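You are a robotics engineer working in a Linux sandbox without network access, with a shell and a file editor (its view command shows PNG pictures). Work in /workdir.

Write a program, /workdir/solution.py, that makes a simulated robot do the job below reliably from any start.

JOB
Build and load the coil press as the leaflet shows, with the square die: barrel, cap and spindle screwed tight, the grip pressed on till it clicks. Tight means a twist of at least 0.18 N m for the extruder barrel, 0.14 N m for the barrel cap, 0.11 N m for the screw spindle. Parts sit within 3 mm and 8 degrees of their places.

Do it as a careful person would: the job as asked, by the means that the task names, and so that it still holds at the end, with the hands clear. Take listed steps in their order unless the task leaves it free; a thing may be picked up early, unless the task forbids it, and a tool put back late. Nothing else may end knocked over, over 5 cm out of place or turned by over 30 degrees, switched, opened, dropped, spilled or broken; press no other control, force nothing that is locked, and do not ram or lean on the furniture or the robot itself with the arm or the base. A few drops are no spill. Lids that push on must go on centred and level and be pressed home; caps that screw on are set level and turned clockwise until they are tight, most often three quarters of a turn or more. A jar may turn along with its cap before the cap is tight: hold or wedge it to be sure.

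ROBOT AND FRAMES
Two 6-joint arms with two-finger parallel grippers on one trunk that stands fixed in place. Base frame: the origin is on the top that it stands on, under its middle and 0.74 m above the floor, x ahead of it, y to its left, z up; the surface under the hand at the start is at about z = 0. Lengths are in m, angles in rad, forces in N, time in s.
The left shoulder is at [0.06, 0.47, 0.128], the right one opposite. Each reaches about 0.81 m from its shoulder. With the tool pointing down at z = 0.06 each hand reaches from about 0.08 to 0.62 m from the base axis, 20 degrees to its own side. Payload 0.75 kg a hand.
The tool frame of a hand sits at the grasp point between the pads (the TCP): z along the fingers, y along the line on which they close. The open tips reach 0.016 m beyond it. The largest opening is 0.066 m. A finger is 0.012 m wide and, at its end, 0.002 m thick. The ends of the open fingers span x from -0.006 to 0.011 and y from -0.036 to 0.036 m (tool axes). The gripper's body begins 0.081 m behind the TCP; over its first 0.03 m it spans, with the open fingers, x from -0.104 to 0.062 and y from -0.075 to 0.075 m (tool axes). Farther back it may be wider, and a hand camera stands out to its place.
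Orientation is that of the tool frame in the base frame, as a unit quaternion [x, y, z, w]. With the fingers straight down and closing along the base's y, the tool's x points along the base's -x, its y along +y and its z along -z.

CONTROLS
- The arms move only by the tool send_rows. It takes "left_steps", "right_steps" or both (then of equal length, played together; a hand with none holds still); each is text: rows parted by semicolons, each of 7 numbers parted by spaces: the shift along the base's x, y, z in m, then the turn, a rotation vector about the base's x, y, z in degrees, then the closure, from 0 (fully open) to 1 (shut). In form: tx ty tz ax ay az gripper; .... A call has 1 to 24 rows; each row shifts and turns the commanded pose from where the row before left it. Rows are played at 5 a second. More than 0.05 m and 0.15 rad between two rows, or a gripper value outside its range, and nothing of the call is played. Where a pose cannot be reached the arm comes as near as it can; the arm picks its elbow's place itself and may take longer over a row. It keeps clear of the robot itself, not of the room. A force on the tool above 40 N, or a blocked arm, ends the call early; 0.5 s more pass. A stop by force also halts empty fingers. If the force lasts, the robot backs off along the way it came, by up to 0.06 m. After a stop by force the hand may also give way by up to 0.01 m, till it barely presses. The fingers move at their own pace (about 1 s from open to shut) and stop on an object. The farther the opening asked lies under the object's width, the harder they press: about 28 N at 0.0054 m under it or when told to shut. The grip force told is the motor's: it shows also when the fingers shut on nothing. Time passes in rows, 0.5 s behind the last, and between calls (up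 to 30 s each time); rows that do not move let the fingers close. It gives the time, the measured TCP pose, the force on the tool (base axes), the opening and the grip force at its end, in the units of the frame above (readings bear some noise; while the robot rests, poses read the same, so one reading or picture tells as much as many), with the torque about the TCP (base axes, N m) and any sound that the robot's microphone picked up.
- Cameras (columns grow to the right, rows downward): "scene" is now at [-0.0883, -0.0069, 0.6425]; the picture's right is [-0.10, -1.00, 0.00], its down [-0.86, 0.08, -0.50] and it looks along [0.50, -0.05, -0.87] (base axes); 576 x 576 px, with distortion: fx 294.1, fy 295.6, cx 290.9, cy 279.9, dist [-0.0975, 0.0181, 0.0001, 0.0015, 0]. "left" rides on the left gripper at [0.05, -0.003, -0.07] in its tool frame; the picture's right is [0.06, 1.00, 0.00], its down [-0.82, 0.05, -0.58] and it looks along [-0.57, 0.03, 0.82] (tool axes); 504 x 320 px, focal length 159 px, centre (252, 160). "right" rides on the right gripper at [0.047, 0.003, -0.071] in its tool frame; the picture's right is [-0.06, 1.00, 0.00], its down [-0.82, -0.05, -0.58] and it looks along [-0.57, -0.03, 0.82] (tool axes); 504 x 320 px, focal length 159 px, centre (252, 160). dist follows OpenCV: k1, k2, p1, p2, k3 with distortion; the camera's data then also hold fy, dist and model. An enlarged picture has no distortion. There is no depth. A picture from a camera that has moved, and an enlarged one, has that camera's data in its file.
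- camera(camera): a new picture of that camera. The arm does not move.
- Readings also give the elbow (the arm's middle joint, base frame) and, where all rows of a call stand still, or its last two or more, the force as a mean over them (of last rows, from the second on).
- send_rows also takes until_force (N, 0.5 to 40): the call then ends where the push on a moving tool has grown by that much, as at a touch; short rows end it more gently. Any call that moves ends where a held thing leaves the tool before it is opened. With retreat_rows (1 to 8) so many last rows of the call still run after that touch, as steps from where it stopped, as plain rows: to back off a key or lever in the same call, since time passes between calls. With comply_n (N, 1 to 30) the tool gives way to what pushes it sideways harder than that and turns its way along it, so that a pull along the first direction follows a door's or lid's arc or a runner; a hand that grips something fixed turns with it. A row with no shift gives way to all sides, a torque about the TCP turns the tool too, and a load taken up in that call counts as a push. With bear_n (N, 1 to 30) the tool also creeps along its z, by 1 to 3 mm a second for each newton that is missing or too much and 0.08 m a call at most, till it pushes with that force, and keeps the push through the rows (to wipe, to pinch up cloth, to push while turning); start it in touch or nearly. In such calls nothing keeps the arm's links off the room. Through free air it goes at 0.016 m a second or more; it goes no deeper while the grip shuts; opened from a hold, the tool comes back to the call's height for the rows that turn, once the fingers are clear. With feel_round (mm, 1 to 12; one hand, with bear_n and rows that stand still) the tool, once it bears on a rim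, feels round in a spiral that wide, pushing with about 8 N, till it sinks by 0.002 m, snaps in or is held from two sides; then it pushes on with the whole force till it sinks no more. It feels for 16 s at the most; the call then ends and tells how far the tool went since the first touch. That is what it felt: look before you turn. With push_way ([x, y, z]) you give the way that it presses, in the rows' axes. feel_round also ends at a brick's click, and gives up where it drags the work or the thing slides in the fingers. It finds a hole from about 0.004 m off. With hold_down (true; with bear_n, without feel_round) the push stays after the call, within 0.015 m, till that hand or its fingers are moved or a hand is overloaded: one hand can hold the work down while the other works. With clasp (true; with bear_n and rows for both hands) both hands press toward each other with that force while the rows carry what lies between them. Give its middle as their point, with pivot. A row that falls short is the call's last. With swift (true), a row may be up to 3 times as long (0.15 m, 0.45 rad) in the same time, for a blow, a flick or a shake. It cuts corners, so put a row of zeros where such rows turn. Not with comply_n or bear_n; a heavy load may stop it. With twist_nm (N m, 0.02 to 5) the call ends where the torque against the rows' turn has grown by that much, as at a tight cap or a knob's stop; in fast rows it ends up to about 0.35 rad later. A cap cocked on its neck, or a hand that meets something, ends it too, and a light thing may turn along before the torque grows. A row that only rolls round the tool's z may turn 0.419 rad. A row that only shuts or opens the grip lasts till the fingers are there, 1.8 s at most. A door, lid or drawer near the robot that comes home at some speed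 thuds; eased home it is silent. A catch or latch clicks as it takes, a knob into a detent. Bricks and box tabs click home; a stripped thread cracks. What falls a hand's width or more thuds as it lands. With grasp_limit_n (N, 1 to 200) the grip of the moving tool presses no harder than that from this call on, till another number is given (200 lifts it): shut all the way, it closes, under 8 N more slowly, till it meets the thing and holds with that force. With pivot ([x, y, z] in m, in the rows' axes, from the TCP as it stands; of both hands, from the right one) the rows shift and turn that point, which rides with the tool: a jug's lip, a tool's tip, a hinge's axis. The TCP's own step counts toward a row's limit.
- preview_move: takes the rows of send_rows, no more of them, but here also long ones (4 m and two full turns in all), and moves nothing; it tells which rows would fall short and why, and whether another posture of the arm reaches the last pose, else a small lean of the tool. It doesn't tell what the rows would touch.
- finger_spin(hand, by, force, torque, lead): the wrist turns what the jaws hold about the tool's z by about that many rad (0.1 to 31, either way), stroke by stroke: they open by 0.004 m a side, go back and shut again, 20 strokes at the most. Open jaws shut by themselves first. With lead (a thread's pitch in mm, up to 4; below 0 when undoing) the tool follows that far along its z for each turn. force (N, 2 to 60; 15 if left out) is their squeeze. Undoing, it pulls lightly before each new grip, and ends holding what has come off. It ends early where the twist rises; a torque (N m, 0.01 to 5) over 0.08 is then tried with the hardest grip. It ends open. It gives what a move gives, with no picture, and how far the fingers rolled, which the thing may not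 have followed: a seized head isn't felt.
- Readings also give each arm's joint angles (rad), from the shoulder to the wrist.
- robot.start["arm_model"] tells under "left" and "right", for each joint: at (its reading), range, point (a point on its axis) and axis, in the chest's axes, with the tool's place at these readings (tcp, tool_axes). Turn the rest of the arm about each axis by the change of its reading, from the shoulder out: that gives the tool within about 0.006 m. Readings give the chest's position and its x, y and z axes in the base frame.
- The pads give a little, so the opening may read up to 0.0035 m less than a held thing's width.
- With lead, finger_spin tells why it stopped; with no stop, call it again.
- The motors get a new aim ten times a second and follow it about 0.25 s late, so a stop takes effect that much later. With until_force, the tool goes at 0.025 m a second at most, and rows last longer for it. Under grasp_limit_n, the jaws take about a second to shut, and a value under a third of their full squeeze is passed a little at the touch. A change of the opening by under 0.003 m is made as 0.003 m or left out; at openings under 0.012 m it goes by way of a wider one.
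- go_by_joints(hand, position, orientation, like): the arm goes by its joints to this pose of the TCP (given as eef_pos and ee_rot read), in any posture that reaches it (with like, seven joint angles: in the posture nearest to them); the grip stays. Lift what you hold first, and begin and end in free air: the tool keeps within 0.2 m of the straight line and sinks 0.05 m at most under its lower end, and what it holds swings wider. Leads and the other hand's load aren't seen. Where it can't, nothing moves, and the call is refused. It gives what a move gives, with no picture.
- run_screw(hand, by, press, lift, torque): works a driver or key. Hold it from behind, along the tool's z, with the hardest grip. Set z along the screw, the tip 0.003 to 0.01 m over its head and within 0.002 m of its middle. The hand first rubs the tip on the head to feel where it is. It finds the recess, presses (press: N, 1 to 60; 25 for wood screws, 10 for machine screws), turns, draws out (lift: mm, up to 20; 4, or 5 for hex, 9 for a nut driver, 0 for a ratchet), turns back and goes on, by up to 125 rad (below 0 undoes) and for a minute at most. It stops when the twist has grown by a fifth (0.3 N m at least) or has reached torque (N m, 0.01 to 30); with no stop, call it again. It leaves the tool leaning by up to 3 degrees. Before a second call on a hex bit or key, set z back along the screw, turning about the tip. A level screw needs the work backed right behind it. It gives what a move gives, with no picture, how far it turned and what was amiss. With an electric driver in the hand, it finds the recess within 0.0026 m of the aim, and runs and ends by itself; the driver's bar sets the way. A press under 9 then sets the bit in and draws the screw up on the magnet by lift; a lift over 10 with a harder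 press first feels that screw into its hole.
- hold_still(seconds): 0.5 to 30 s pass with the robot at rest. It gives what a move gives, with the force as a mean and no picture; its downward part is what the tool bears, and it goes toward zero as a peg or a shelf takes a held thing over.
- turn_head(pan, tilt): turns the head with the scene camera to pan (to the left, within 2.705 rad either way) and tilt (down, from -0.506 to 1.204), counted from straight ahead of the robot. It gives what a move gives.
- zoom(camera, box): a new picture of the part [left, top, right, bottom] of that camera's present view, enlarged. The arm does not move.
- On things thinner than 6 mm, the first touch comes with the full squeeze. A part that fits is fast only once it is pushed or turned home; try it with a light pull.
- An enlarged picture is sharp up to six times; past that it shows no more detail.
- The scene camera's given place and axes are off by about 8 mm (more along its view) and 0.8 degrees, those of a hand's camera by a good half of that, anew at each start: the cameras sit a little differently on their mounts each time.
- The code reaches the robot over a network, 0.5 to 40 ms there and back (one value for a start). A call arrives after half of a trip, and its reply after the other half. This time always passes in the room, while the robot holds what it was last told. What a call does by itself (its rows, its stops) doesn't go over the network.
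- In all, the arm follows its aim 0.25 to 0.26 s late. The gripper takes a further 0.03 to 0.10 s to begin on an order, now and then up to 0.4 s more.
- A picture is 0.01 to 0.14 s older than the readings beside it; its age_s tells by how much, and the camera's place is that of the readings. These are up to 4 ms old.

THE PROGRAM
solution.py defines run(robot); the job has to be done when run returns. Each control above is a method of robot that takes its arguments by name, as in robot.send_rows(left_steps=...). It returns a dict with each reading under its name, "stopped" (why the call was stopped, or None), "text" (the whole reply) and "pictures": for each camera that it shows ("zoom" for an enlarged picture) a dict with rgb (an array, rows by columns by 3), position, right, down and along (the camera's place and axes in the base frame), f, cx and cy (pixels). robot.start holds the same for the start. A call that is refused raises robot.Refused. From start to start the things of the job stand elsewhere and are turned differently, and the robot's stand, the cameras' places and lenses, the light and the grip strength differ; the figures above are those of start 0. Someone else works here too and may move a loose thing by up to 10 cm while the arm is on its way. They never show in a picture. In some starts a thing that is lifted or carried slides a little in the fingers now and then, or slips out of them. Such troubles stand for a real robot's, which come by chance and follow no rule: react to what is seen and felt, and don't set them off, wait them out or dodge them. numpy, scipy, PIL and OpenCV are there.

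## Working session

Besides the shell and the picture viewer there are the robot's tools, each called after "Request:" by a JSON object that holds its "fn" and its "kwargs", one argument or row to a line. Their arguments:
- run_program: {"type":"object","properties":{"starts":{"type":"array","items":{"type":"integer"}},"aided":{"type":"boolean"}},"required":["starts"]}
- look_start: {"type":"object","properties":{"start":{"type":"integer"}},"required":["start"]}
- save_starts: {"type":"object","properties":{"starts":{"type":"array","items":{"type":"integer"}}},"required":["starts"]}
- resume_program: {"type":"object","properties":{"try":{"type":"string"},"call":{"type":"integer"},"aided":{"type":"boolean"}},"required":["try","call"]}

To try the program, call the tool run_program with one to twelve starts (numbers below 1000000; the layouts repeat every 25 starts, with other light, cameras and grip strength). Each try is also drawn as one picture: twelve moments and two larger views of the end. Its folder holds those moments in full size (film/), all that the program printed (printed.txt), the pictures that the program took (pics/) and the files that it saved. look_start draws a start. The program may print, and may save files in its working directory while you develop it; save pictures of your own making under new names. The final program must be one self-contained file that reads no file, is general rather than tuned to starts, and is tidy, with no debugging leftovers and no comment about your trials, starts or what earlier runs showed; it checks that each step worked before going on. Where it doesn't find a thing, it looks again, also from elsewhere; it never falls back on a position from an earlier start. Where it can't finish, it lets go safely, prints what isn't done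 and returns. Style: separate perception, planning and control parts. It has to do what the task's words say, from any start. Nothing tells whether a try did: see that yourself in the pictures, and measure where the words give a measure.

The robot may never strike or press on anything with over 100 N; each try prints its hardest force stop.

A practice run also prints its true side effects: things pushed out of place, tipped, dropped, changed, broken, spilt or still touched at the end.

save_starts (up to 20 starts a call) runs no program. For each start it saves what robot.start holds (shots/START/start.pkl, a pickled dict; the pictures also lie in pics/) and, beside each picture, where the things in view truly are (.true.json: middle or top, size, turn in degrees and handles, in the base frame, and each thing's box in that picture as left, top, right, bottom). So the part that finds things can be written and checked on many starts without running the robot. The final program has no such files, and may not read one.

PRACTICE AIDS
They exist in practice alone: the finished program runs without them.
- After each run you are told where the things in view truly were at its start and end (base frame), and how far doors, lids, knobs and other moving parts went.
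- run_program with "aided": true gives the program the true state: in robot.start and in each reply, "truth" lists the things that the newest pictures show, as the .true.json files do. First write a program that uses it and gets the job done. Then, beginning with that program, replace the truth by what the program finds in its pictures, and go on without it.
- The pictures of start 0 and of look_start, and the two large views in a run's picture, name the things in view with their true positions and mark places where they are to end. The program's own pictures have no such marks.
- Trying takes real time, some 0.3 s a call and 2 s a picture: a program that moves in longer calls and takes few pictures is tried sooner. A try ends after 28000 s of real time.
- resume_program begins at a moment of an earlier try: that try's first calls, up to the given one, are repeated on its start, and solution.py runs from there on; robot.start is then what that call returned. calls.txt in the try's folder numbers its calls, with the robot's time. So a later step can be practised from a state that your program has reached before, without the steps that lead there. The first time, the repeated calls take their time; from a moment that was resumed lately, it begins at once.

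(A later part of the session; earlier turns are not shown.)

```bash
cd /workdir; cat src/p3_planning.py
```

```text
# ======================================================================================
# Planning
# ======================================================================================

JOINTS = [0, 1, 3, 4, 5, 6]     # the readings list a third joint that these arms lack
DETOUR = 6                      # the cost of having to lay a part down once more
HOVER = 0.04                    # height from which the hand comes down on a thing


class Chain:
    """Kinematics of one arm: waist, shoulder, elbow and a spherical wrist."""

    def __init__(self, start, hand):
        model = start["arm_model"][hand]
        points = np.array(model["point"]) + start["chest position"]
        at = np.array(model["at"])[JOINTS]
        self.limits = np.array(model["range"])[JOINTS]
        self.sense = np.sign(model["axis"][0][2])
        self.shoulder = points[1]
        upper = points[3] - points[1]
        self.upper, self.fore = norm(upper), norm(points[5] - points[3])
        self.hand = norm(np.add(model["tcp"], start["chest position"]) - points[5])
        self.crook = np.arctan2(upper @ heading(self.sense * at[0]), upper[2]) - at[1]

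    def links(self, q):
        """The elbow's place, the wrist's place and the tool's pose."""
        waist = rot_z(self.sense * q[0])
        elbow = self.shoulder + waist @ rot_y(q[1] + self.crook)[:, 2] * self.upper
        forearm = waist @ rot_y(q[1] + q[2])
        wrist = elbow + forearm[:, 2] * self.fore
        R = forearm @ rot_z(self.sense * q[3]) @ rot_y(q[4]) @ rot_z(self.sense * q[5])
        return elbow, wrist, Pose(R, wrist + R[:, 2] * self.hand)

    def forward(self, q):
        return self.links(q)[2]

    def jacobian(self, q, point):
        """How a point of the tool frame shifts, and the tool turns, with each joint."""
        tool = self.forward(q)
        moved = [self.forward(q + nudge) for nudge in 1e-5 * np.eye(6)]
        return np.array([np.r_[pose(point) - tool(point), rotvec(pose.R @ tool.R.T)]
                         for pose in moved]).T / 1e-5

    def stretch(self, pose):
        """How much of its full length the arm needs for a pose."""
        return norm(pose.at(-self.hand) - self.shoulder) / (self.upper + self.fore)

    def inverse(self, pose):
        """Joint angles for a pose, or as near to it as the arm stretches."""
        wrist = pose.at(-self.hand) - self.shoulder
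        azimuth, out, span = np.arctan2(wrist[1], wrist[0]), norm(wrist[:2]), norm(wrist)
        cosine = (self.upper ** 2 + span ** 2 - self.fore ** 2) / (2 * self.upper * span)
        upper = np.arctan2(out, wrist[2]) - np.arccos(np.clip(cosine, -1, 1))
        fore = np.arctan2(out - self.upper * np.sin(upper), wrist[2] - self.upper * np.cos(upper))
        rest = (rot_z(azimuth) @ rot_y(fore)).T @ pose.R
        return np.array([self.sense * azimuth, upper - self.crook, fore - upper + self.crook,
                         self.sense * np.arctan2(rest[1, 2], rest[0, 2]),
                         np.arccos(np.clip(rest[2, 2], -1, 1)),
                         self.sense * np.arctan2(rest[2, 1], -rest[2, 0])])

    def strain(self, pose):
        """How awkward a pose is: 0 is easy, infinity is out of range or singular."""
        q, stretch = self.inverse(pose), self.stretch(pose)
        room = np.minimum(q - self.limits[:, 0], self.limits[:, 1] - q).min()
        if not 0.3 < stretch < 0.975 or room < 0.17 or q[4] < 0.2:
            return np.inf
        return (12 * max(stretch - 0.87, 0) + 1.5 * max(0.6 - q[4], 0) + max(0.5 - room, 0)
                + 0.1 * abs(q[3]) + 0.05 * abs(q[5]))

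    def facing(self, point, lean=0.0, roll=0.0, swing=0.0):
        """A tool pose: pointing down, leant outward (or swung aside from that), rolled."""
        out = point - self.shoulder
        R = rot_z(np.arctan2(out[1], out[0]) + swing) @ rot_y(np.pi - lean) @ rot_z(roll)
        return Pose(R, point)


def hand_spheres(opening, load=()):
    """The gripper, and the points of what it holds, as rows of x, y, z, radius."""
    body = [(x, y, z) for x in np.linspace(-0.104, 0.062, 8) for y in np.linspace(-0.075, 0.075, 7)
            for z in (-0.081, -0.111) if x > -0.06 or abs(y) < 0.04]
    fingers = np.hstack([finger_points(opening, 1), finger_points(opening, -1)]).reshape(-1, 3)
    points = np.vstack([fingers, np.reshape(load, (-1, 3))])
    bulges = [(0.05, 0, -0.07, 0.017), (-0.075, 0, -0.125, 0.035), (0, 0, -0.135, 0.05),
              (0, 0, -0.17, 0.045)]
    return np.vstack([np.column_stack([points, np.zeros(len(points))]),
                      np.column_stack([body, np.full(len(body), 0.003)]), bulges])


def arm_spheres(chain, q, hand):
    elbow, wrist, tool = chain.links(q)
    return np.vstack([np.column_stack([tool(hand[:, :3]), hand[:, 3]]),
                      np.linspace([*wrist, 0.045], [*elbow, 0.068], 9),
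                      np.linspace([*elbow, 0.068], [*chain.shoulder, 0.068], 7)[1:-2]])


class World:
    """Where everything stands, as far as it is known."""

    def __init__(self):
        self.places = {}        # pose of each loose or built-in part, and of the fixtures
        self.built = []

    def press(self):
        """The shape of the press's top parts as built so far, in the stand's frame."""
        layers = [STAND, *self.built]
        drawn = [part for part in layers if part is STAND or part.thread][-2:]
        return stacked([(part.shape, part.seat) for part in drawn],
                       [(part.shape, part.seat) for part in layers if part not in drawn])

    def floor(self, points, margin=0.0):
        """The height of the table or the board under points, the board widened by a margin."""
        local = np.abs(self.places[BOARD].inv(points))
        return BOARD.height * (local < BOARD.shape.bounds[1] + margin)[..., :2].all(-1)

    def rested(self, part, pose, eye, leeway):
        """A sighted pose, moved along the line of sight until it rests on the floor, within a leeway."""
        points, sight = pose(part.shape.hull), part.middle(pose) - eye
        sunk = (self.floor(points, -0.006) - points[:, 2]).max()
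        raised = (points[:, 2] - self.floor(points, 0.006)).min()
        lift = max(sunk - 0.001, 0) - max(raised - leeway - 0.009 * (part in RAILS), 0)
        return pose.shifted(lift * sight / min(sight[2], -0.5 * norm(sight)))

    def neighbours(self, part):
        """The small things so near a loose part that they may be in the fingers' way."""
        outline = self.places[part](part.shape.hull)
        return [other for other, pose in self.places.items()
                if other in ORDER + BYSTANDERS and other not in [part, *self.built]
                and other.shape.distance(pose.inv(outline)).min() < 0.03]

    def move_press(self, stand):
        self.places[STAND] = stand
        self.places.update({part: stand.shifted(part.seat * Z) for part in self.built})

    def clearance(self, spheres, ignore=(), table=True):
        """The least gap, up to 0.1, between the spheres and any thing not ignored."""
        points, radii = spheres[:, :3], spheres[:, 3]
        gap = min(float((points[:, 2] - radii).min()), 0.1) if table else 0.1
        for thing, pose in self.places.items():
            if thing not in ignore:
                local = pose.inv(points)
                low, high = thing.shape.bounds
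                near = np.maximum(low - local, local - high).max(1) - radii < gap
                if near.any():
                    gap = min(gap, float((thing.shape.distance(local[near]) - radii[near]).min()))
        return gap


def joint_span(a, b):
    return float((np.abs(b - a) * [2.2, 2.2, 1.6, 1, 1, 0.8]).max())


def grasp(part, azimuth, lean, side=1):
    """A tool pose in a part's frame, leaning from its axis; the ring is taken by its wall."""
    height = part.hold + 0.005 * abs(np.sin(lean)) + 0.004 * np.cos(lean)
    wall = side * 0.02515 * Y * (part is RING)
    return Pose(rot_z(azimuth) @ rot_y(np.pi - lean), height * Z) @ Pose(p=wall - PINCH)


def grasps(part, pose):
    """Ways to take a part from above: its pose, with x turned downhill, and a grasp of that."""
    leans = np.radians([-90, -78, -65, -50, -35, -20, 0, 15, 24, 32, 40, 48, 56, 64, 77, 90])
    for end in ends(part, pose):
        if end.axis[2] < 0.9:
            end = end @ Pose(rot_z(np.arctan2(-end.R[2, 1], -end.R[2, 0])))
        azimuths = around(24 if end.axis[2] > 0.75 else 72)
        for azimuth, lean, side in product(azimuths, leans, (1, -1)[:1 + (part is RING)]):
            way = grasp(part, azimuth, lean, side)
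            tool = end @ way
            if tool.axis[2] < -0.55 and abs(tool.R[2, 1]) < 0.4:
                yield end, way


def bearing(tool):
    """The azimuth that a tool faces, square to the line on which its fingers close."""
    return float(np.arctan2(-tool.R[0, 1], tool.R[1, 1]))


def approach_width(part):
    return min(part.width + 0.016, FULL_OPENING)


@dataclass
class Carry:
    """A way to bring a part from one pose to another in one grasp."""
    cost: float
    source: Pose
    grasp: Pose
    target: Pose


class Planner:
    """Finds postures, routes and grasps for one arm that keep clear of the world."""

    def __init__(self, world, arm):
        self.world, self.arm, self.chain = world, arm, arm.chain
        self.hand = arm.spheres()
        self.settings = {}

    def gap(self, q, hand=None, ignore=()):
        spheres = arm_spheres(self.chain, q, self.hand if hand is None else hand)
        return self.world.clearance(spheres, ignore)

    def route(self, goal, margin=0.025):
        """Joint postures that lead to the goal posture, raising the arm where need be."""
        start = self.arm.q
        ends = [(q, min(self.gap(q), margin) - 0.003) for q in (start, goal)]

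        def clear(a, b):
            return all(self.gap(q) >= min(margin, *(gap + 0.06 * joint_span(q, end)
                                                    for end, gap in ends))
                       for q in np.linspace(a, b, 2 + int(joint_span(a, b) / 0.05)))

        def raised(q, by):
            return np.clip(q + by * np.array([0, -1, 0.2, 0, 0.5, 0]), *self.chain.limits.T)

        lifts = sorted(product((0, 0.12, 0.25, 0.45, 0.7), repeat=2), key=sum)
        detours = [[raised(start, a), raised(goal, b)] for a, b in lifts]
        chance = np.random.default_rng(0)
        for a, b in lifts[3:] * 3:
            via = raised((start + goal) / 2, 0.4) + chance.normal(0, 0.3, 6) * [1, 1, 1, 0, 0, 0]
            detours.append([raised(start, a), via, raised(goal, b)])
        for detour in detours:
            corners = [start, *detour, goal]
            if all(clear(a, b) for a, b in zip(corners, corners[1:])):
                return corners[1:]
        raise Trouble(f"the {self.arm.hand} arm has no free way")

    def viewpoints(self, point, distances=(0.085, 0.13, 0.2)):
        """Tool poses from which the hand's camera sees a point well, the easiest first."""
        found = []
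        for distance, lean, roll, swing in product(distances, (0, 0.3, 0.6, 0.9),
                                                   np.arange(-3, 4) * 0.85, (0, -0.7, 0.7)):
            tool = self.chain.facing(point, lean, roll, swing) @ Pose(p=(-0.015, 0, -distance))
            askew = angle_between(point - tool(self.arm.mount.p), -Z)
            cost = self.chain.strain(tool) + 0.6 * max(askew - 0.4, 0) + 0.2 * lean + 3 * distance
            if ((lean or not swing) and cost < np.inf and askew < 1.05
                    and self.gap(self.chain.inverse(tool)) > 0.03):
                found.append((cost, tool))
        return [tool for _, tool in sorted(found, key=lambda entry: entry[0])]

    def overviews(self, point):
        """Tool poses from which the hand's camera looks nearly straight down on a point."""
        found, inward = [], unit((self.chain.shoulder - point) * [1, 1, 0])
        for slant, lean, roll, swing in product((0.1, 0.2, 0.3), (0, 0.3, 0.6, 0.9, 1.1),
                                                np.arange(-6, 7) * 0.45, (0, -0.6, 0.6)):
            R = self.chain.facing(point, lean, roll, swing).R
            tool = Pose(R, point + 0.1 * (Z + slant * inward) - R @ self.arm.mount.p)
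            view = self.arm.outlook(tool)
            off_centre = np.abs(2 * view.project(point) / view.size - 1).max()
            cost = self.chain.strain(tool) + 3 * slant + 0.5 * off_centre
            if cost < np.inf and off_centre < 0.7 and self.gap(self.chain.inverse(tool)) > 0.015:
                if self.arm.mask(view, tool).shows(view.project([point]))[0]:
                    found.append((cost, tool))
        return [tool for _, tool in sorted(found, key=lambda entry: entry[0])]

    def vantages(self, tool, shape, pose, level):
        """Poses near a tool pose that show a shape past the load, above all from a level up."""
        aside, found = tool.R[:, 1], []
        for side, back, up in product((0, 0.035, -0.035, 0.065, -0.065), (0, 0.03, 0.06, -0.03),
                                      (0.02, 0.045, 0.07)):
            near = tool.shifted(side * aside - back * np.cross(aside, Z) + up * Z)
            if self.chain.strain(near) < np.inf and self.gap(self.chain.inverse(near)) > 0.008:
                view = self.arm.mask(self.arm.outlook(near), near)
                points, pixels, _ = edges_in_picture(view, shape, pose, 3)
                shown = view.shows(pixels)
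                steep = unit(view.pose.p - [*pose.p[:2], level])[2]
                worth = shown.mean() + np.mean([0, *shown[points[:, 2] > level]]) + min(steep, 0.55)
                found.append((5 * norm(near.p - tool.p) - worth, near))
        return [near for _, near in sorted(found, key=lambda entry: entry[0])]

    def has_room(self, part, tool):
        """Whether the hand can come straight down to a part at this tool pose, and shut."""
        margin = min(part.hold / 2, 0.002)
        hand = np.vstack([hand_spheres(approach_width(part)), hand_spheres(part.width)[:16]])
        return all(self.chain.strain(tool.shifted(up * Z)) < np.inf
                   and self.gap(self.chain.inverse(tool.shifted(up * Z)), hand, [part]) > margin
                   for up in (0, 0.02, HOVER))

    def setting(self, part, way, targets, turn=0.0):
        """The cost and pose of the easiest target for a part in this grasp, to be turned there."""
        def cost(target):
            tool = target @ way
            key = (turn, *np.round(np.r_[200 * tool.p, 20 * tool.R[:, :2].ravel()]))
            if key not in self.settings:
                tools = [tool.turned(rot_z(-angle), target.p) for angle in {0, turn / 2, turn}]
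                strain = max(map(self.chain.strain, tools))
                fits = strain < np.inf and all(self.has_room(part, pose.shifted(0.004 * Z))
                                               for pose in tools)
                self.settings[key] = strain + 0.3 * angle_between(tool.axis, -Z) if fits else np.inf
            return self.settings[key]

        return min(((cost(target), target) for target in targets), key=lambda pair: pair[0],
                   default=(np.inf, None))

    def carry(self, part, source, targets, turn=0.0):
        """The easiest way to take a part to one of the targets(grasp); its cost may be infinite."""
        picks = []
        for end, way in grasps(part, source):
            tool = end @ way
            picks.append((self.chain.strain(tool) + 1.5 * abs(tool.R[2, 1])
                          + 0.4 * angle_between(tool.axis, -Z) + 0.5 * max(way.R[2, 0], 0),
                          end, way))
        best = Carry(np.inf, source, None, None)
        outline = source(part.shape.hull)
        lift = np.clip((self.world.floor(outline) - outline[:, 2]).max(), 0, 0.003) * Z
        for cost, end, way in sorted(picks, key=lambda pick: pick[0]):
            if cost + 0.2 >= best.cost:
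                break
            setting, target = self.setting(part, way, targets(way), turn)
            if cost + 1.5 * setting < best.cost and self.has_room(part, (end @ way).shifted(lift)):
                best = Carry(cost + 1.5 * setting, end, way, target)
        return best

    def upright(self, point, way):
        """Upright poses at a point that turn a grasp of the part to various bearings."""
        ahead = bearing(self.chain.facing(point))
        return [Pose(rot_z(ahead + swing - bearing(way)), point)
                for swing in np.radians([0, 18, -18, 34, -34, 50, -50, 70, -70, 150, -150])]

    def entries(self, part, way):
        """The poses in which a part in this grasp can begin to enter the press."""
        stand = self.world.places[STAND]
        if part is DIE:
            return [Pose(rot_z(yaw), stand.at(part.entry)) for yaw in around(4, stand.yaw)]
        return self.upright(stand.at(part.entry), way)

    def delivery(self, part, source):
        """The easiest way to take a part straight to the press, with the camera above its rim."""
        def targets(way):
            return self.entries(part, way) if way.axis[2] < -0.42 else []

        return self.carry(part, source, targets, first_turn(part))

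    def unloading(self):
        """A way to set the load down on any free spot, held as it is, whatever its attitude."""
        part, held = self.arm.part, self.arm.held
        for lean, spot in product((0.6, 0.3, 0.9, 0), free_spots(self.world, part, [self.arm])):
            load = self.chain.facing(spot, lean) @ held
            load = load.shifted(spot - [*part.middle(load)[:2], load(part.shape.hull)[:, 2].min()])
            if self.has_room(part, (load @ held.inv).shifted(0.004 * Z)):
                return Carry(0, None, held.inv, load)
        raise Trouble(f"there is no room to put down the {part.name}")

    def stroke(self, part, pose):
        """Lean, first bearing and angle of a long and easy stroke for screwing a part."""
        ahead, found = bearing(self.chain.facing(pose.p)), []
        for lean, half, swing in product(np.radians([15, 24, 32, 40, 48, 56]),
                                         (0.75, 0.6, 0.45, 0.3), (0, 0.3, -0.3)):
            tools = [Pose(p=pose.p) @ grasp(part, ahead + swing + k * half, lean)
                     for k in (1, 0.5, 0, -0.5, -1)]
            cost = max(map(self.chain.strain, tools)) - 1.5 * half + 0.2 * lean
            found.append((cost, tools, (lean, ahead + swing + half, 2 * half)))
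        for cost, tools, stroke in sorted(found, key=lambda entry: entry[0]):
            if cost < np.inf and all(self.has_room(part, tool) for tool in tools):
                return stroke
        raise Trouble(f"the hand has no room to turn the {part.name}")


def first_turn(part):
    """How far a part is turned in the grasp that brought it, so that its thread takes."""
    return 1.0 if part.thread else 0.0


def free_spots(world, part, arms):
    """Places of the board with room for a part, the one that the arms reach best first."""
    board, found = world.places[BOARD], []
    radius = max(part.shape.bounds[1][0], part.height / 2)
    for x, y in product(np.arange(-0.3, 0.301, 0.02), np.arange(-0.11, 0.111, 0.02)):
        spot = board([x, y, BOARD.height])
        room = world.clearance(np.array([[*spot + 0.02 * Z, 0]]), [part, BOARD], False) - radius
        if room > 0.012 and abs(y) + radius < 0.135:
            reach = max(norm(spot - arm.chain.shoulder) for arm in arms)
            found.append((reach - 1.5 * min(room, 0.045), spot))
    spots = []
    for _, spot in sorted(found, key=lambda entry: entry[0]):
        if all(norm(spot - other) > 0.035 for other in spots):
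            spots.append(spot)
    return spots[:10]


def ferrying(world, part, arm, builder):
    """The easiest way for an arm to lay a part where the builder can take it to the press."""
    mover, taker = Planner(world, arm), Planner(world, builder)
    spots = free_spots(world, part, [arm, builder])
    level = Pose(rot_y(np.pi / 2), (-part.height / 2, 0, part.shape.bounds[1][0]))
    choices = [[Pose(p=spot)] for spot in spots if part.stands]
    choices += [[Pose(rot_z(yaw), spot) @ level for yaw in around(12)]
                for spot in spots if part.lies]
    best = Carry(np.inf, None, None, None)
    for count, rests in enumerate(choices):
        if best.cost < 2.2 + 0.4 * count:
            break
        for rest in rests:
            def targets(way):
                return mover.upright(rest.p, way) if rest.axis[2] > 0.9 else [rest]

            if arm.part:
                cost, target = mover.setting(part, arm.held.inv, targets(arm.held.inv))
                carry = Carry(1.5 * cost, None, arm.held.inv, target)
            else:
                carry = mover.carry(part, world.places[part], targets)
            if carry.cost + 0.5 < best.cost:
                carry.cost += min(taker.delivery(part, rest).cost, DETOUR)
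                best = min(best, carry, key=lambda c: c.cost)
    return best
```

```bash
cd /workdir; cat src/p4_control.py src/p5_job.py
```

```text
# ======================================================================================
# Control
# ======================================================================================

FULL_OPENING = 0.066
DROOP = np.array([0, -20.5, -6, 0, 0, 0]) / 1000        # mean of command minus reading
PLAY = np.array([2.2, 16, 7.6, 2.4, 2.8, 3.3]) / 1000   # half of each joint's dead band
STIFFNESS = np.array([43, 265, 227, 78, 37, 10.4])      # N m per rad


class Link:
    """Passes calls to the robot and keeps the newest readings."""

    def __init__(self, robot):
        self.robot, self.now = robot, robot.start

    def __call__(self, control, **arguments):
        try:
            reply = getattr(self.robot, control)(**arguments)
        except self.robot.Refused as refusal:
            raise Trouble(f"the robot refused: {refusal}") from refusal
        if "left_eef_pos" in reply:
            self.now = reply
        return reply


class Arm:
    """One arm with its camera. Its poses are corrected for the joints' zero errors."""

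    def __init__(self, link, hand):
        self.link, self.hand = link, hand
        self.chain = Chain(link.now, hand)
        self.offsets = np.zeros(6)      # true joint angles minus their readings
        self.shift = np.zeros(3)        # from the frame of its readings to the working frame
        self.slack = np.zeros(6)        # where each command stands in its dead band
        self.closure = 0.0
        self.parked = False
        self.lens = link.now["pictures"][hand]
        given = self.read_pose.inv @ camera_pose(self.lens)
        self.mount, self.mount_fit = find_mount(View(self.lens, given), self.opening)
        self.part, self.held = None, None       # what it holds, and where in the tool frame

    def read(self, name):
        return self.link.now[f"{self.hand}_{name}"]

    @property
    def read_pose(self):
        return Pose(Rotation.from_quat(self.read("ee_rot")).as_matrix(), self.read("eef_pos"))

    @property
    def q(self):
        return self.chain.inverse(self.read_pose.shifted(self.shift)) + self.offsets

    @property
    def pose(self):
        return self.chain.forward(self.q)

    @property
    def eye(self):
        return self.pose(self.mount.p)

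    @property
    def opening(self):
        return self.read("opening")

    @property
    def load(self):
        """The pose of what it holds."""
        return self.pose @ self.held

    def rebase(self, shift):
        self.shift = self.shift + shift
        self.chain.shoulder = self.chain.shoulder + shift

    def spheres(self):
        load = self.held(self.part.shape.hull) if self.part else ()
        return hand_spheres(self.opening, load)

    def carrying(self, target, tool):
        """The tool pose nearest to a given one that puts the load's foot and axis on a target."""
        load = tool @ self.held
        R = turn_onto(load.axis, target.axis)
        if self.part is DIE:
            R = rot_z(wrap(target.yaw - Pose(R @ load.R).yaw, np.pi / 2)) @ R
        return tool.turned(R, load.p).shifted(target.p - load.p)

    def send(self, steps, **options):
        """Play rows of shift and turn; returns why they were stopped, if they were."""
        for first in range(0, len(steps), 24):
            rows = [" ".join(f"{v:.6f}" for v in (*step[:3], *np.degrees(step[3:]), self.closure))
                    for step in steps[first:first + 24]]
            reply = self.link("send_rows", **{f"{self.hand}_steps": ";".join(rows)}, **options)
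            if reply["stopped"]:
                self.relax()
                return reply["stopped"]
        return None

    def relax(self):
        """Note that the robot has put the command onto the measured pose."""
        self.slack = np.clip(-DROOP, -PLAY, PLAY)

    def follow(self, path, force=None, rest=1, **options):
        """Go through joint postures, one a row, taking up the dead bands on the way.

        With a force, the tool is taken to be in touch, and bears on the work that hard.
        """
        start = last = self.q
        aims, slack = [start + self.slack], np.clip(self.slack, -PLAY, PLAY)
        for q in path:
            moving = np.abs(q - last) > 0.25 * np.sqrt(PLAY * 0.002)
            slack = np.where(moving, np.sign(q - last) * PLAY, slack)
            last = np.where(moving, q, last)
            bend = 0 if force is None else force @ self.chain.jacobian(q, PINCH)[:3] / STIFFNESS
            aims.append(last + slack + bend)
        poses = [self.chain.forward(aim - self.offsets + DROOP) for aim in aims]
        steps = []
        for a, b in zip(poses, poses[1:]):
            step = np.r_[b.p - a.p, rotvec(b.R @ a.R.T)]
            count = 1 + int(max(norm(step[:3]) / 0.048, norm(step[3:]) / 0.145))
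            steps += [step / count] * count
        stopped = self.send(steps + [np.zeros(6)] * rest, **options)
        if not stopped:
            self.slack = aims[-1] - self.q
        if not stopped and force is None:
            moved = (np.abs(self.q - start) > 0.004) & (np.abs(slack) == PLAY)
            self.slack = np.where(moved, slack, np.clip(self.slack, -PLAY, PLAY))
        return stopped

    def line(self, goal, step=0.012, **options):
        """Go straight to a pose, by about step a row."""
        start = self.pose
        span = max(norm(goal.p - start.p), 0.15 * norm(rotvec(goal.R @ start.R.T)))
        count = 1 + int(span / step)
        path = [self.chain.inverse(start.toward(goal, (i + 1) / count)) for i in range(count)]
        return self.follow(path, **options)

    def swing(self, start, centre, angle, sink=0.0, **options):
        """Turn from a pose about the vertical through a point, sinking by so much."""
        shares = np.linspace(0, 1, 2 + int(abs(angle) / 0.125))[1:]
        poses = [start.turned(rot_z(s * angle), centre).shifted(-s * sink * Z) for s in shares]
        return self.follow([self.chain.inverse(pose) for pose in poses], **options)

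    def settle(self, goal, point=PINCH, aside=0.0005, height=0.0015, tilt=0.02, tries=8):
        """Correct until a point of the tool frame is in its place within these tolerances.

        Joints that would have to cross their dead band first are spared where others will do.
        """
        weights, stalled = 1 / np.array([aside, aside, height, tilt, tilt, tilt]), []
        for _ in range(tries):
            q, pose = self.q, self.pose
            miss = weights * np.r_[goal(point) - pose(point), rotvec(goal.R @ pose.R.T)]
            slopes = weights[:, None] * self.chain.jacobian(q, point)

            def correction(free):
                used = slopes * free
                damping = np.diag(0.02 * (slopes ** 2).sum(0))
                step = np.linalg.solve(used.T @ used + damping, used.T @ miss)
                doubt = 0.12 * (np.abs(np.sign(step) * PLAY - self.slack) + np.abs(step) + PLAY / 4)
                return norm(np.r_[slopes @ step - miss, (slopes * doubt * free).ravel()]), step

            _, step = min(map(correction, product((0, 1), repeat=6)), key=lambda c: c[0])
            if norm(miss) < 1 or not step.any() or self.follow([q + step]):
                break
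            if norm(slopes @ (self.q - q)) > 0.25 * norm(slopes @ step):
                stalled = []
            elif np.abs(sum(stalled := [*stalled, step])).max() > 0.012:    # something is in the way
                self.slack = self.slack + sum(stalled)
                break

    def travel(self, postures):
        """Go by the joints through some postures, easing in and out."""
        corners = np.array([self.q, *postures])
        marks = np.r_[0, np.cumsum([joint_span(a, b) + 1e-9 for a, b in zip(corners, corners[1:])])]
        share = np.linspace(0, 1, 3 + int(marks[-1] / 0.08))[1:]
        along = marks[-1] * (share - 0.12 * np.sin(2 * np.pi * share))
        return self.follow(np.column_stack([np.interp(along, marks, q) for q in corners.T]))

    def open(self, width=FULL_OPENING):
        gripping = self.closure == 1
        self.closure = float(np.clip(1 - width / FULL_OPENING, 0, 1))
        self.send([np.zeros(6)])
        if gripping:
            self.relax()
        self.part = self.held = None

    def shut(self, squeeze):
        self.closure = 1.0
        self.send([np.zeros(6)], grasp_limit_n=squeeze)

    def bear_down(self, force):
        """Press straight down for a moment; returns whether something was heard to click."""
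        self.send([np.zeros(6)] * 8, bear_n=force, push_way=[0, 0, -1])
        self.relax()
        return any(sound in self.link.now["text"] for sound in ("snap", "click"))

    def outlook(self, tool):
        """The geometry of the hand's whole view at a tool pose."""
        return View(self.lens, tool @ self.mount)

    def mask(self, view, tool, load=True):
        """Hide the fingers in a view, and what they hold."""
        for side in (1, -1):
            view.hide(tool(finger_points(self.opening, side)), 2)
        if load and self.part:
            view.hide_body(self.part.shape, tool @ self.held)
        return view

    def look(self, points=None, margin=0.0, load=True):
        """A new view from the hand, enlarged on some points."""
        view = take_view(self.link, self.hand, self.outlook(self.pose), points, margin)
        return self.mask(view, self.pose, load)


def take_view(link, camera, whole, points, margin):
    """A new picture of a camera whose whole view is given, enlarged to show some points."""
    share, centre = 1.0, whole.size / 2
    if points is not None:
        pixels = whole.project(points)
        extent = np.ptp(pixels, axis=0) + 2 * margin / max(whole.pixel_size(points.mean(0)), 1e-4)
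        share = np.clip((extent / whole.size).max(), 1 / 5.5, 1)
        centre = (pixels.min(0) + pixels.max(0)) / 2
    half = whole.size * share / 2
    centre = np.clip(centre, half, whole.size - half)
    box = [float(v) for v in (*(centre - half), *(centre + half))]
    return View(link("zoom", camera=camera, box=box)["pictures"]["zoom"], whole.pose)


# ======================================================================================
# Handling
# ======================================================================================

AREA = (-0.045, -0.6), (0.78, 0.6)   # the part of the table that the arms work on


def in_area(point):
    return bool((point[:2] > AREA[0]).all() and (point[:2] < AREA[1]).all())


def leaning(pose, by, about, count=4):
    """The pose, and the pose tipped to several sides about a point."""
    return [pose] + [pose.turned(rot(by * heading(a)), about) for a in around(count)]


def matched(part, pose, seen):
    """A pose of a round part, moved onto a sighting of it without turning it about its axis."""
    seen = max(ends(part, seen), key=lambda end: end.axis @ pose.axis)
    axis = Z if seen.axis[2] > 0.994 else seen.axis
    middle = part.middle(pose)
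    pose = pose.turned(turn_onto(pose.axis, axis), middle).shifted(part.middle(seen) - middle)
    if part is DIE:
        pose = pose @ Pose(rot_z(wrap((pose.inv @ seen).yaw, np.pi / 2)))
    return pose


def distinct(chain, tools, count):
    """The first few of some tool poses that differ clearly from each other."""
    chosen = []
    for tool in tools:
        if len(chosen) < count and all(
                joint_span(chain.inverse(tool), chain.inverse(other)) > 0.5 for other in chosen):
            chosen.append(tool)
    return chosen


class Workshop:
    """Finds, takes and lays down things with either arm, and keeps track of them."""

    def __init__(self, robot):
        self.link = Link(robot)
        self.world = World()
        self.world.places[MAST] = Pose()
        self.arms = [Arm(self.link, "left"), Arm(self.link, "right")]
        self.scene = None
        self.cloths = None
        self.refuted = []       # parts, each with a point where a hand looked for it in vain
        self.last_seen = {}

    def planner(self, arm):
        return Planner(self.world, arm)

    def by_nearness(self, point):
        return sorted(self.arms, key=lambda arm: norm(arm.chain.shoulder - point))

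    @property
    def builder(self):
        """The arm that reaches the press best."""
        return self.by_nearness(self.world.places[STAND].p)[0]

    def travel(self, arm, tool):
        if stopped := arm.travel(self.planner(arm).route(arm.chain.inverse(tool))):
            raise Trouble(stopped)

    def park(self, arm):
        if not arm.parked:
            side = np.sign(arm.chain.shoulder[1])
            self.travel(arm, arm.chain.facing(arm.chain.shoulder + [0.24, 0.12 * side, 0.15]))
            arm.parked = True

    def go(self, arm, tool):
        """Bring the tool to a pose through free air, with the other arm out of the way."""
        self.park(self.arms[arm is self.arms[0]])
        arm.parked = False
        self.travel(arm, tool)

    def set_up(self, pan):
        """Find everything with the head turned so, and tie both arms to what it sees."""
        self.link("turn_head", pan=pan, tilt=1.05)
        self.scene = View(self.link("camera", camera="scene")["pictures"]["scene"])
        self.find_furniture()
        self.survey()
        for arm in self.by_nearness(self.world.places[STAND].p)[::-1]:
            self.calibrate(arm)

    def photograph(self):
        """Enlarged views of the whole table from the head, with the arms aside."""
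        for arm in self.arms:
            self.park(arm)
        xs, ys = (np.linspace(a, b, 2 + int((b - a) / 0.44)) for a, b in zip(*AREA))
        tiles = [np.array([(x, y, 0) for x in xs[i:i + 2] for y in ys[j:j + 2]])
                 for i in range(len(xs) - 1) for j in range(len(ys) - 1)]
        return [take_view(self.link, "scene", self.scene, tile, 0.012) for tile in tiles]

    def find_furniture(self):
        """Find the leaflet and the board, and correct the scene camera's pose by the board."""
        views = self.photograph()
        coarse, fine = overhead(views, *AREA, 0.003), overhead(views, *AREA)
        leaflet = find_leaflet(coarse)
        for table, face in product((coarse, fine), leaflet_faces(leaflet) if leaflet else ()):
            table.hide(face, 3)
        board = find_board(coarse, fine, [*np.mean(AREA, axis=0), 0])
        if board.edges < 0.35:
            raise Trouble("the board is not in sight")
        level = Pose().turned(turn_onto(board.pose.axis, Z), self.scene.pose.p)
        level = level.shifted(-level(board.pose.p)[2] * Z)
        for view in [self.scene, *views]:
            view.pose = level @ view.pose
        self.world.places[BOARD] = level @ board.pose
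        if leaflet:
            self.world.places[LEAFLET] = find_leaflet(overhead(views, *AREA, 0.003))

    def survey(self):
        """Find the press, the cloths and all loose parts from the head."""
        world, table = self.world, overhead(self.photograph(), *AREA)
        self.hide_furniture(table)
        stand = find_stand(table, world.press(), world.floor)
        if stand.edges > 0.35 and norm(stand.pose.p - world.places.get(STAND, Pose()).p) > 0.015:
            world.move_press(Pose(rot_z(stand.pose.yaw), [*stand.pose.p[:2], BOARD.height]))
        if STAND not in world.places:
            raise Trouble("the stand is not in sight")
        for part in [STAND, *world.built]:
            table.hide_body(part.shape, world.places[part])
        cloths, corner = find_cloths(table), table.on_level((0, 0), 0)
        world.places.pop(self.cloths, None)
        self.cloths = Part("cloths", None, Heap(cloths[::4, ::4], 4 * table.pixel_size(corner)))
        world.places[self.cloths] = Pose(rot_z(np.pi), corner)
        table.hide_mask(cloths | find_floor(table))
        loose = [part for part in ORDER + BYSTANDERS if part not in world.built]
        for part, pose in find_parts(table, loose, world.floor, self.refuted).items():
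            known = world.places.get(part)
            if not known or norm(part.middle(pose) - part.middle(known)) > 0.015:
                world.places[part] = pose

    def hide_leaflet(self, view):
        if LEAFLET in self.world.places:
            for face in leaflet_faces(self.world.places[LEAFLET]):
                view.hide(face, 6)

    def hide_furniture(self, view):
        self.hide_leaflet(view)
        view.hide([0.056 * heading(a) + back * X for a in around(12) for back in (0, -0.15)])
        for arm in self.arms:
            view.hide([arm.chain.shoulder * [1, 1, 0] + radius * heading(a) + z * Z
                       for a in around(12) for z, radius in ((0, 0.12), (0.2, 0.07))])

    def search(self, part):
        """Look for a lost part: from the head, and then from the hands near where it last was."""
        world = self.world
        self.survey()
        if part in world.places and sum(other is part for other, _ in self.refuted) < 2:
            return
        last = self.last_seen.get(part, world.places[STAND].p)
        points = [np.array([x, y, 0]) for x in np.arange(0.03, 0.75, 0.17)
                  for y in np.arange(-0.425, 0.43, 0.17)]
        for point in sorted(points, key=lambda point: norm(point - last))[:12]:
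            arm = self.by_nearness(point)[0]
            for tool in self.planner(arm).viewpoints(point, (0.2, 0.26))[:1]:
                self.go(arm, tool)
                view = arm.look(point + 0.11 * np.array([X, -X, Y, -Y]))
                self.hide_leaflet(view)
                for other, pose in world.places.items():
                    if other is not part and other in [STAND, *ORDER, *BYSTANDERS]:
                        view.hide_body(other.shape, pose, 1)
                for seen in sorted(scan(view, part, world.floor), key=lambda seen: -seen.score):
                    if seen.sure and in_area(part.middle(seen.pose)):
                        world.places[part] = seen.pose
                        return
        if part not in world.places:
            raise Trouble(f"the {part.name} is nowhere to be seen")

    def sight(self, arm, part, guesses, radius, shape=None, doubt=FREE):
        """Look for a part, or another shape in its frame, near some guessed poses."""
        colour = None if shape else part.colour
        shape = shape or part.shape
        outline = shape.hull[:32 * len(shape.tubes)]
        view = arm.look(np.vstack([guess(outline) for guess in guesses]), radius + 0.005,
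                        arm.part is not part)
        return locate(view, shape, colour, guesses, radius, doubt)

    def calibrate(self, arm):
        """Find the arm's joint zero errors from several views of the stand."""
        stand = surveyed = self.world.places[STAND]
        choices = self.planner(arm).viewpoints(stand.at(0.06), (0.08, 0.13, 0.2))
        taken, sightings, misfit = [], [], np.inf
        while choices and len(taken) < 12 and len(sightings) < 7:
            tool = choices[0] if not taken else max(choices, key=lambda tool: min(
                joint_span(arm.chain.inverse(tool), q) for q in taken) - arm.chain.strain(tool)
                - 5 * norm(tool.p - stand.at(0.06)))
            choices.remove(tool)
            taken.append(arm.chain.inverse(tool))
            self.go(arm, tool)
            doubt = (0.07, 0.035, 0.02)[min(len(sightings), 2)]
            seen = self.sight(arm, STAND, leaning(stand, 1.5 * doubt, stand.at(0.06)), doubt)
            if seen.edges > 0.55:
                sightings.append((arm.q - arm.offsets, arm.pose.inv @ seen.pose))
                arm.offsets, stand, misfit = fit_offsets(arm.chain, sightings, surveyed)
        if len(sightings) < 4 or misfit > 2 or norm(surveyed.p - stand.p) > 0.04:
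            raise Trouble(f"the {arm.hand} hand's views of the stand do not agree")
        arm.rebase(surveyed.p - stand.p)

    def find(self, arm, part):
        """Look at a loose part and its neighbours from close by, from elsewhere if need be."""
        places = self.world.places
        middle = part.middle(places[part])
        self.last_seen.setdefault(part, middle)
        arm.open()
        for tool in distinct(arm.chain, self.planner(arm).viewpoints(middle), 2):
            self.go(arm, tool)
            seen = self.sight(arm, part, attitudes(part, middle), 0.03)
            if seen.sure and in_area(part.middle(seen.pose)):
                pose = max(ends(part, seen.pose), key=lambda end: end.axis[2])
                places[part] = self.world.rested(part, matched(part, pose, pose), arm.eye, 0.002)
                self.last_seen[part] = part.middle(places[part])
                for other in self.world.neighbours(part):
                    seen = self.sight(arm, other, [places[other]], 0.012)
                    if seen.sure:
                        places[other] = seen.pose
                return
        del places[part]
        self.refuted.append((part, middle))
        raise Trouble(f"the {part.name} is not where it was seen")

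    def pick(self, arm, part, carry):
        arm.open(approach_width(part))
        self.go(arm, (carry.source @ carry.grasp).shifted(HOVER * Z))
        seen = self.sight(arm, part, [carry.source], 0.01, part.shape)
        source = self.world.rested(part, matched(part, carry.source, seen.pose), arm.eye, 0.006)
        if not seen.sure or angle_between(source.axis, carry.source.axis) > 0.3:
            del self.world.places[part]
            raise Trouble(f"the {part.name} does not lie as it was seen")
        tool = source @ carry.grasp
        arm.line(tool.shifted(0.003 * Z))
        arm.settle(tool, aside=0.0015, height=0.001 if part is RING else 0.0015, tilt=0.03)
        arm.shut(part.squeeze)
        if not -0.004 < arm.opening - part.width < max(0.1 * part.width, 0.002):
            self.let_go(arm, part)
            raise Trouble(f"the fingers missed the {part.name}")
        arm.part, arm.held = part, arm.pose.inv @ source
        del self.world.places[part]
        self.refuted = [pair for pair in self.refuted if pair[0] is not part]
        if part in RAILS:
            self.world.places.setdefault(RAILS[part], Pose(self.world.places[BOARD].R, source.at(-0.008)))
        arm.line(tool.shifted(HOVER * Z))
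        self.check_load(arm)

    def check_load(self, arm):
        """Measure how the part sits in the fingers now: it may have slid or slipped out."""
        part, pose = arm.part, arm.load
        self.last_seen[part] = pose.p
        if arm.opening < part.width - 0.0045 and part is not SPINDLE or arm.opening < 0.002:
            arm.open()
            raise Trouble(f"the {part.name} slipped out of the fingers")
        seen = self.sight(arm, part, [pose], 0.004, part.shape)
        if seen.edges < (0.5 if part is SPINDLE else 0.6):
            pivoted = [pose.turned(rot(angle * arm.pose.R[:, 1]), arm.pose(PINCH))
                       for angle in np.arange(-0.75, 0.76, 0.15)]
            other = self.sight(arm, part, pivoted, 0.015, part.shape)
            seen = other if other.score > seen.score + 0.06 else seen
        if seen.edges > 0.45:
            arm.held = arm.pose.inv @ seen.pose @ Pose(rot_z(
                0 if part is DIE else (seen.pose.inv @ pose).yaw))

    def let_go(self, arm, part):
        """Open the fingers and draw the hand up, clear of the part."""
        arm.open(min(part.width + 0.014, FULL_OPENING))
        arm.line(arm.pose.shifted(0.035 * Z - 0.01 * arm.pose.axis))

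    def lay_down(self, arm, carry):
        part, tool = arm.part, carry.target @ carry.grasp
        self.go(arm, tool.shifted(HOVER * Z))
        self.check_load(arm)
        if self.planner(arm).has_room(part, (level := arm.carrying(carry.target, tool)).shifted(0.004 * Z)):
            tool = level
        above = (tool @ arm.held)(part.shape.hull)[:, 2].min() - self.world.floor(carry.target.p)
        arm.line(tool.shifted((0.006 - above) * Z))
        arm.line(tool.shifted((-0.002 - above) * Z), 0.002)
        self.world.places[part] = arm.load
        self.let_go(arm, part)

    def put_aside(self, arm):
        """Lay what an arm holds on the board: ready for a new grasp, or else just as it is held."""
        carry = ferrying(self.world, arm.part, arm, self.builder)
        if carry.cost == np.inf:
            carry = self.planner(arm).unloading()
        self.lay_down(arm, carry)

    def take(self, part):
        """Take a loose part in a grasp that brings it to the press, or lay it where that can be done."""
        source = self.world.places[part]
        costs = {arm: self.planner(arm).delivery(part, source).cost for arm in self.arms}
        for arm in sorted(self.by_nearness(source.p), key=lambda arm: min(costs[arm], 2.6)):
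            if not self.planner(arm).viewpoints(part.middle(source)):
                continue
            self.find(arm, part)
            direct = self.planner(arm).delivery(part, self.world.places[part])
            if direct.cost < 3:
                return self.pick(arm, part, direct)
            carry = ferrying(self.world, part, arm, self.builder)
            if direct.cost < carry.cost:
                return self.pick(arm, part, direct)
            if carry.cost < np.inf:
                self.pick(arm, part, carry)
                return self.lay_down(arm, carry)
        self.cloths.shape.give += 0.008
        if self.cloths.shape.give > 0.025:
            self.refuted.append((part, part.middle(self.world.places.pop(part))))
        raise Trouble(f"no hand can take the {part.name} as it lies")

    def fetch(self, part):
        """Returns the arm that then holds the part, ready for the press."""
        for _ in range(4):
            for arm in self.arms:
                if arm.part is part:
                    return arm
            if part not in self.world.places:
                self.search(part)
            self.take(part)
        raise Trouble(f"no grasp of the {part.name} reaches the press")
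```

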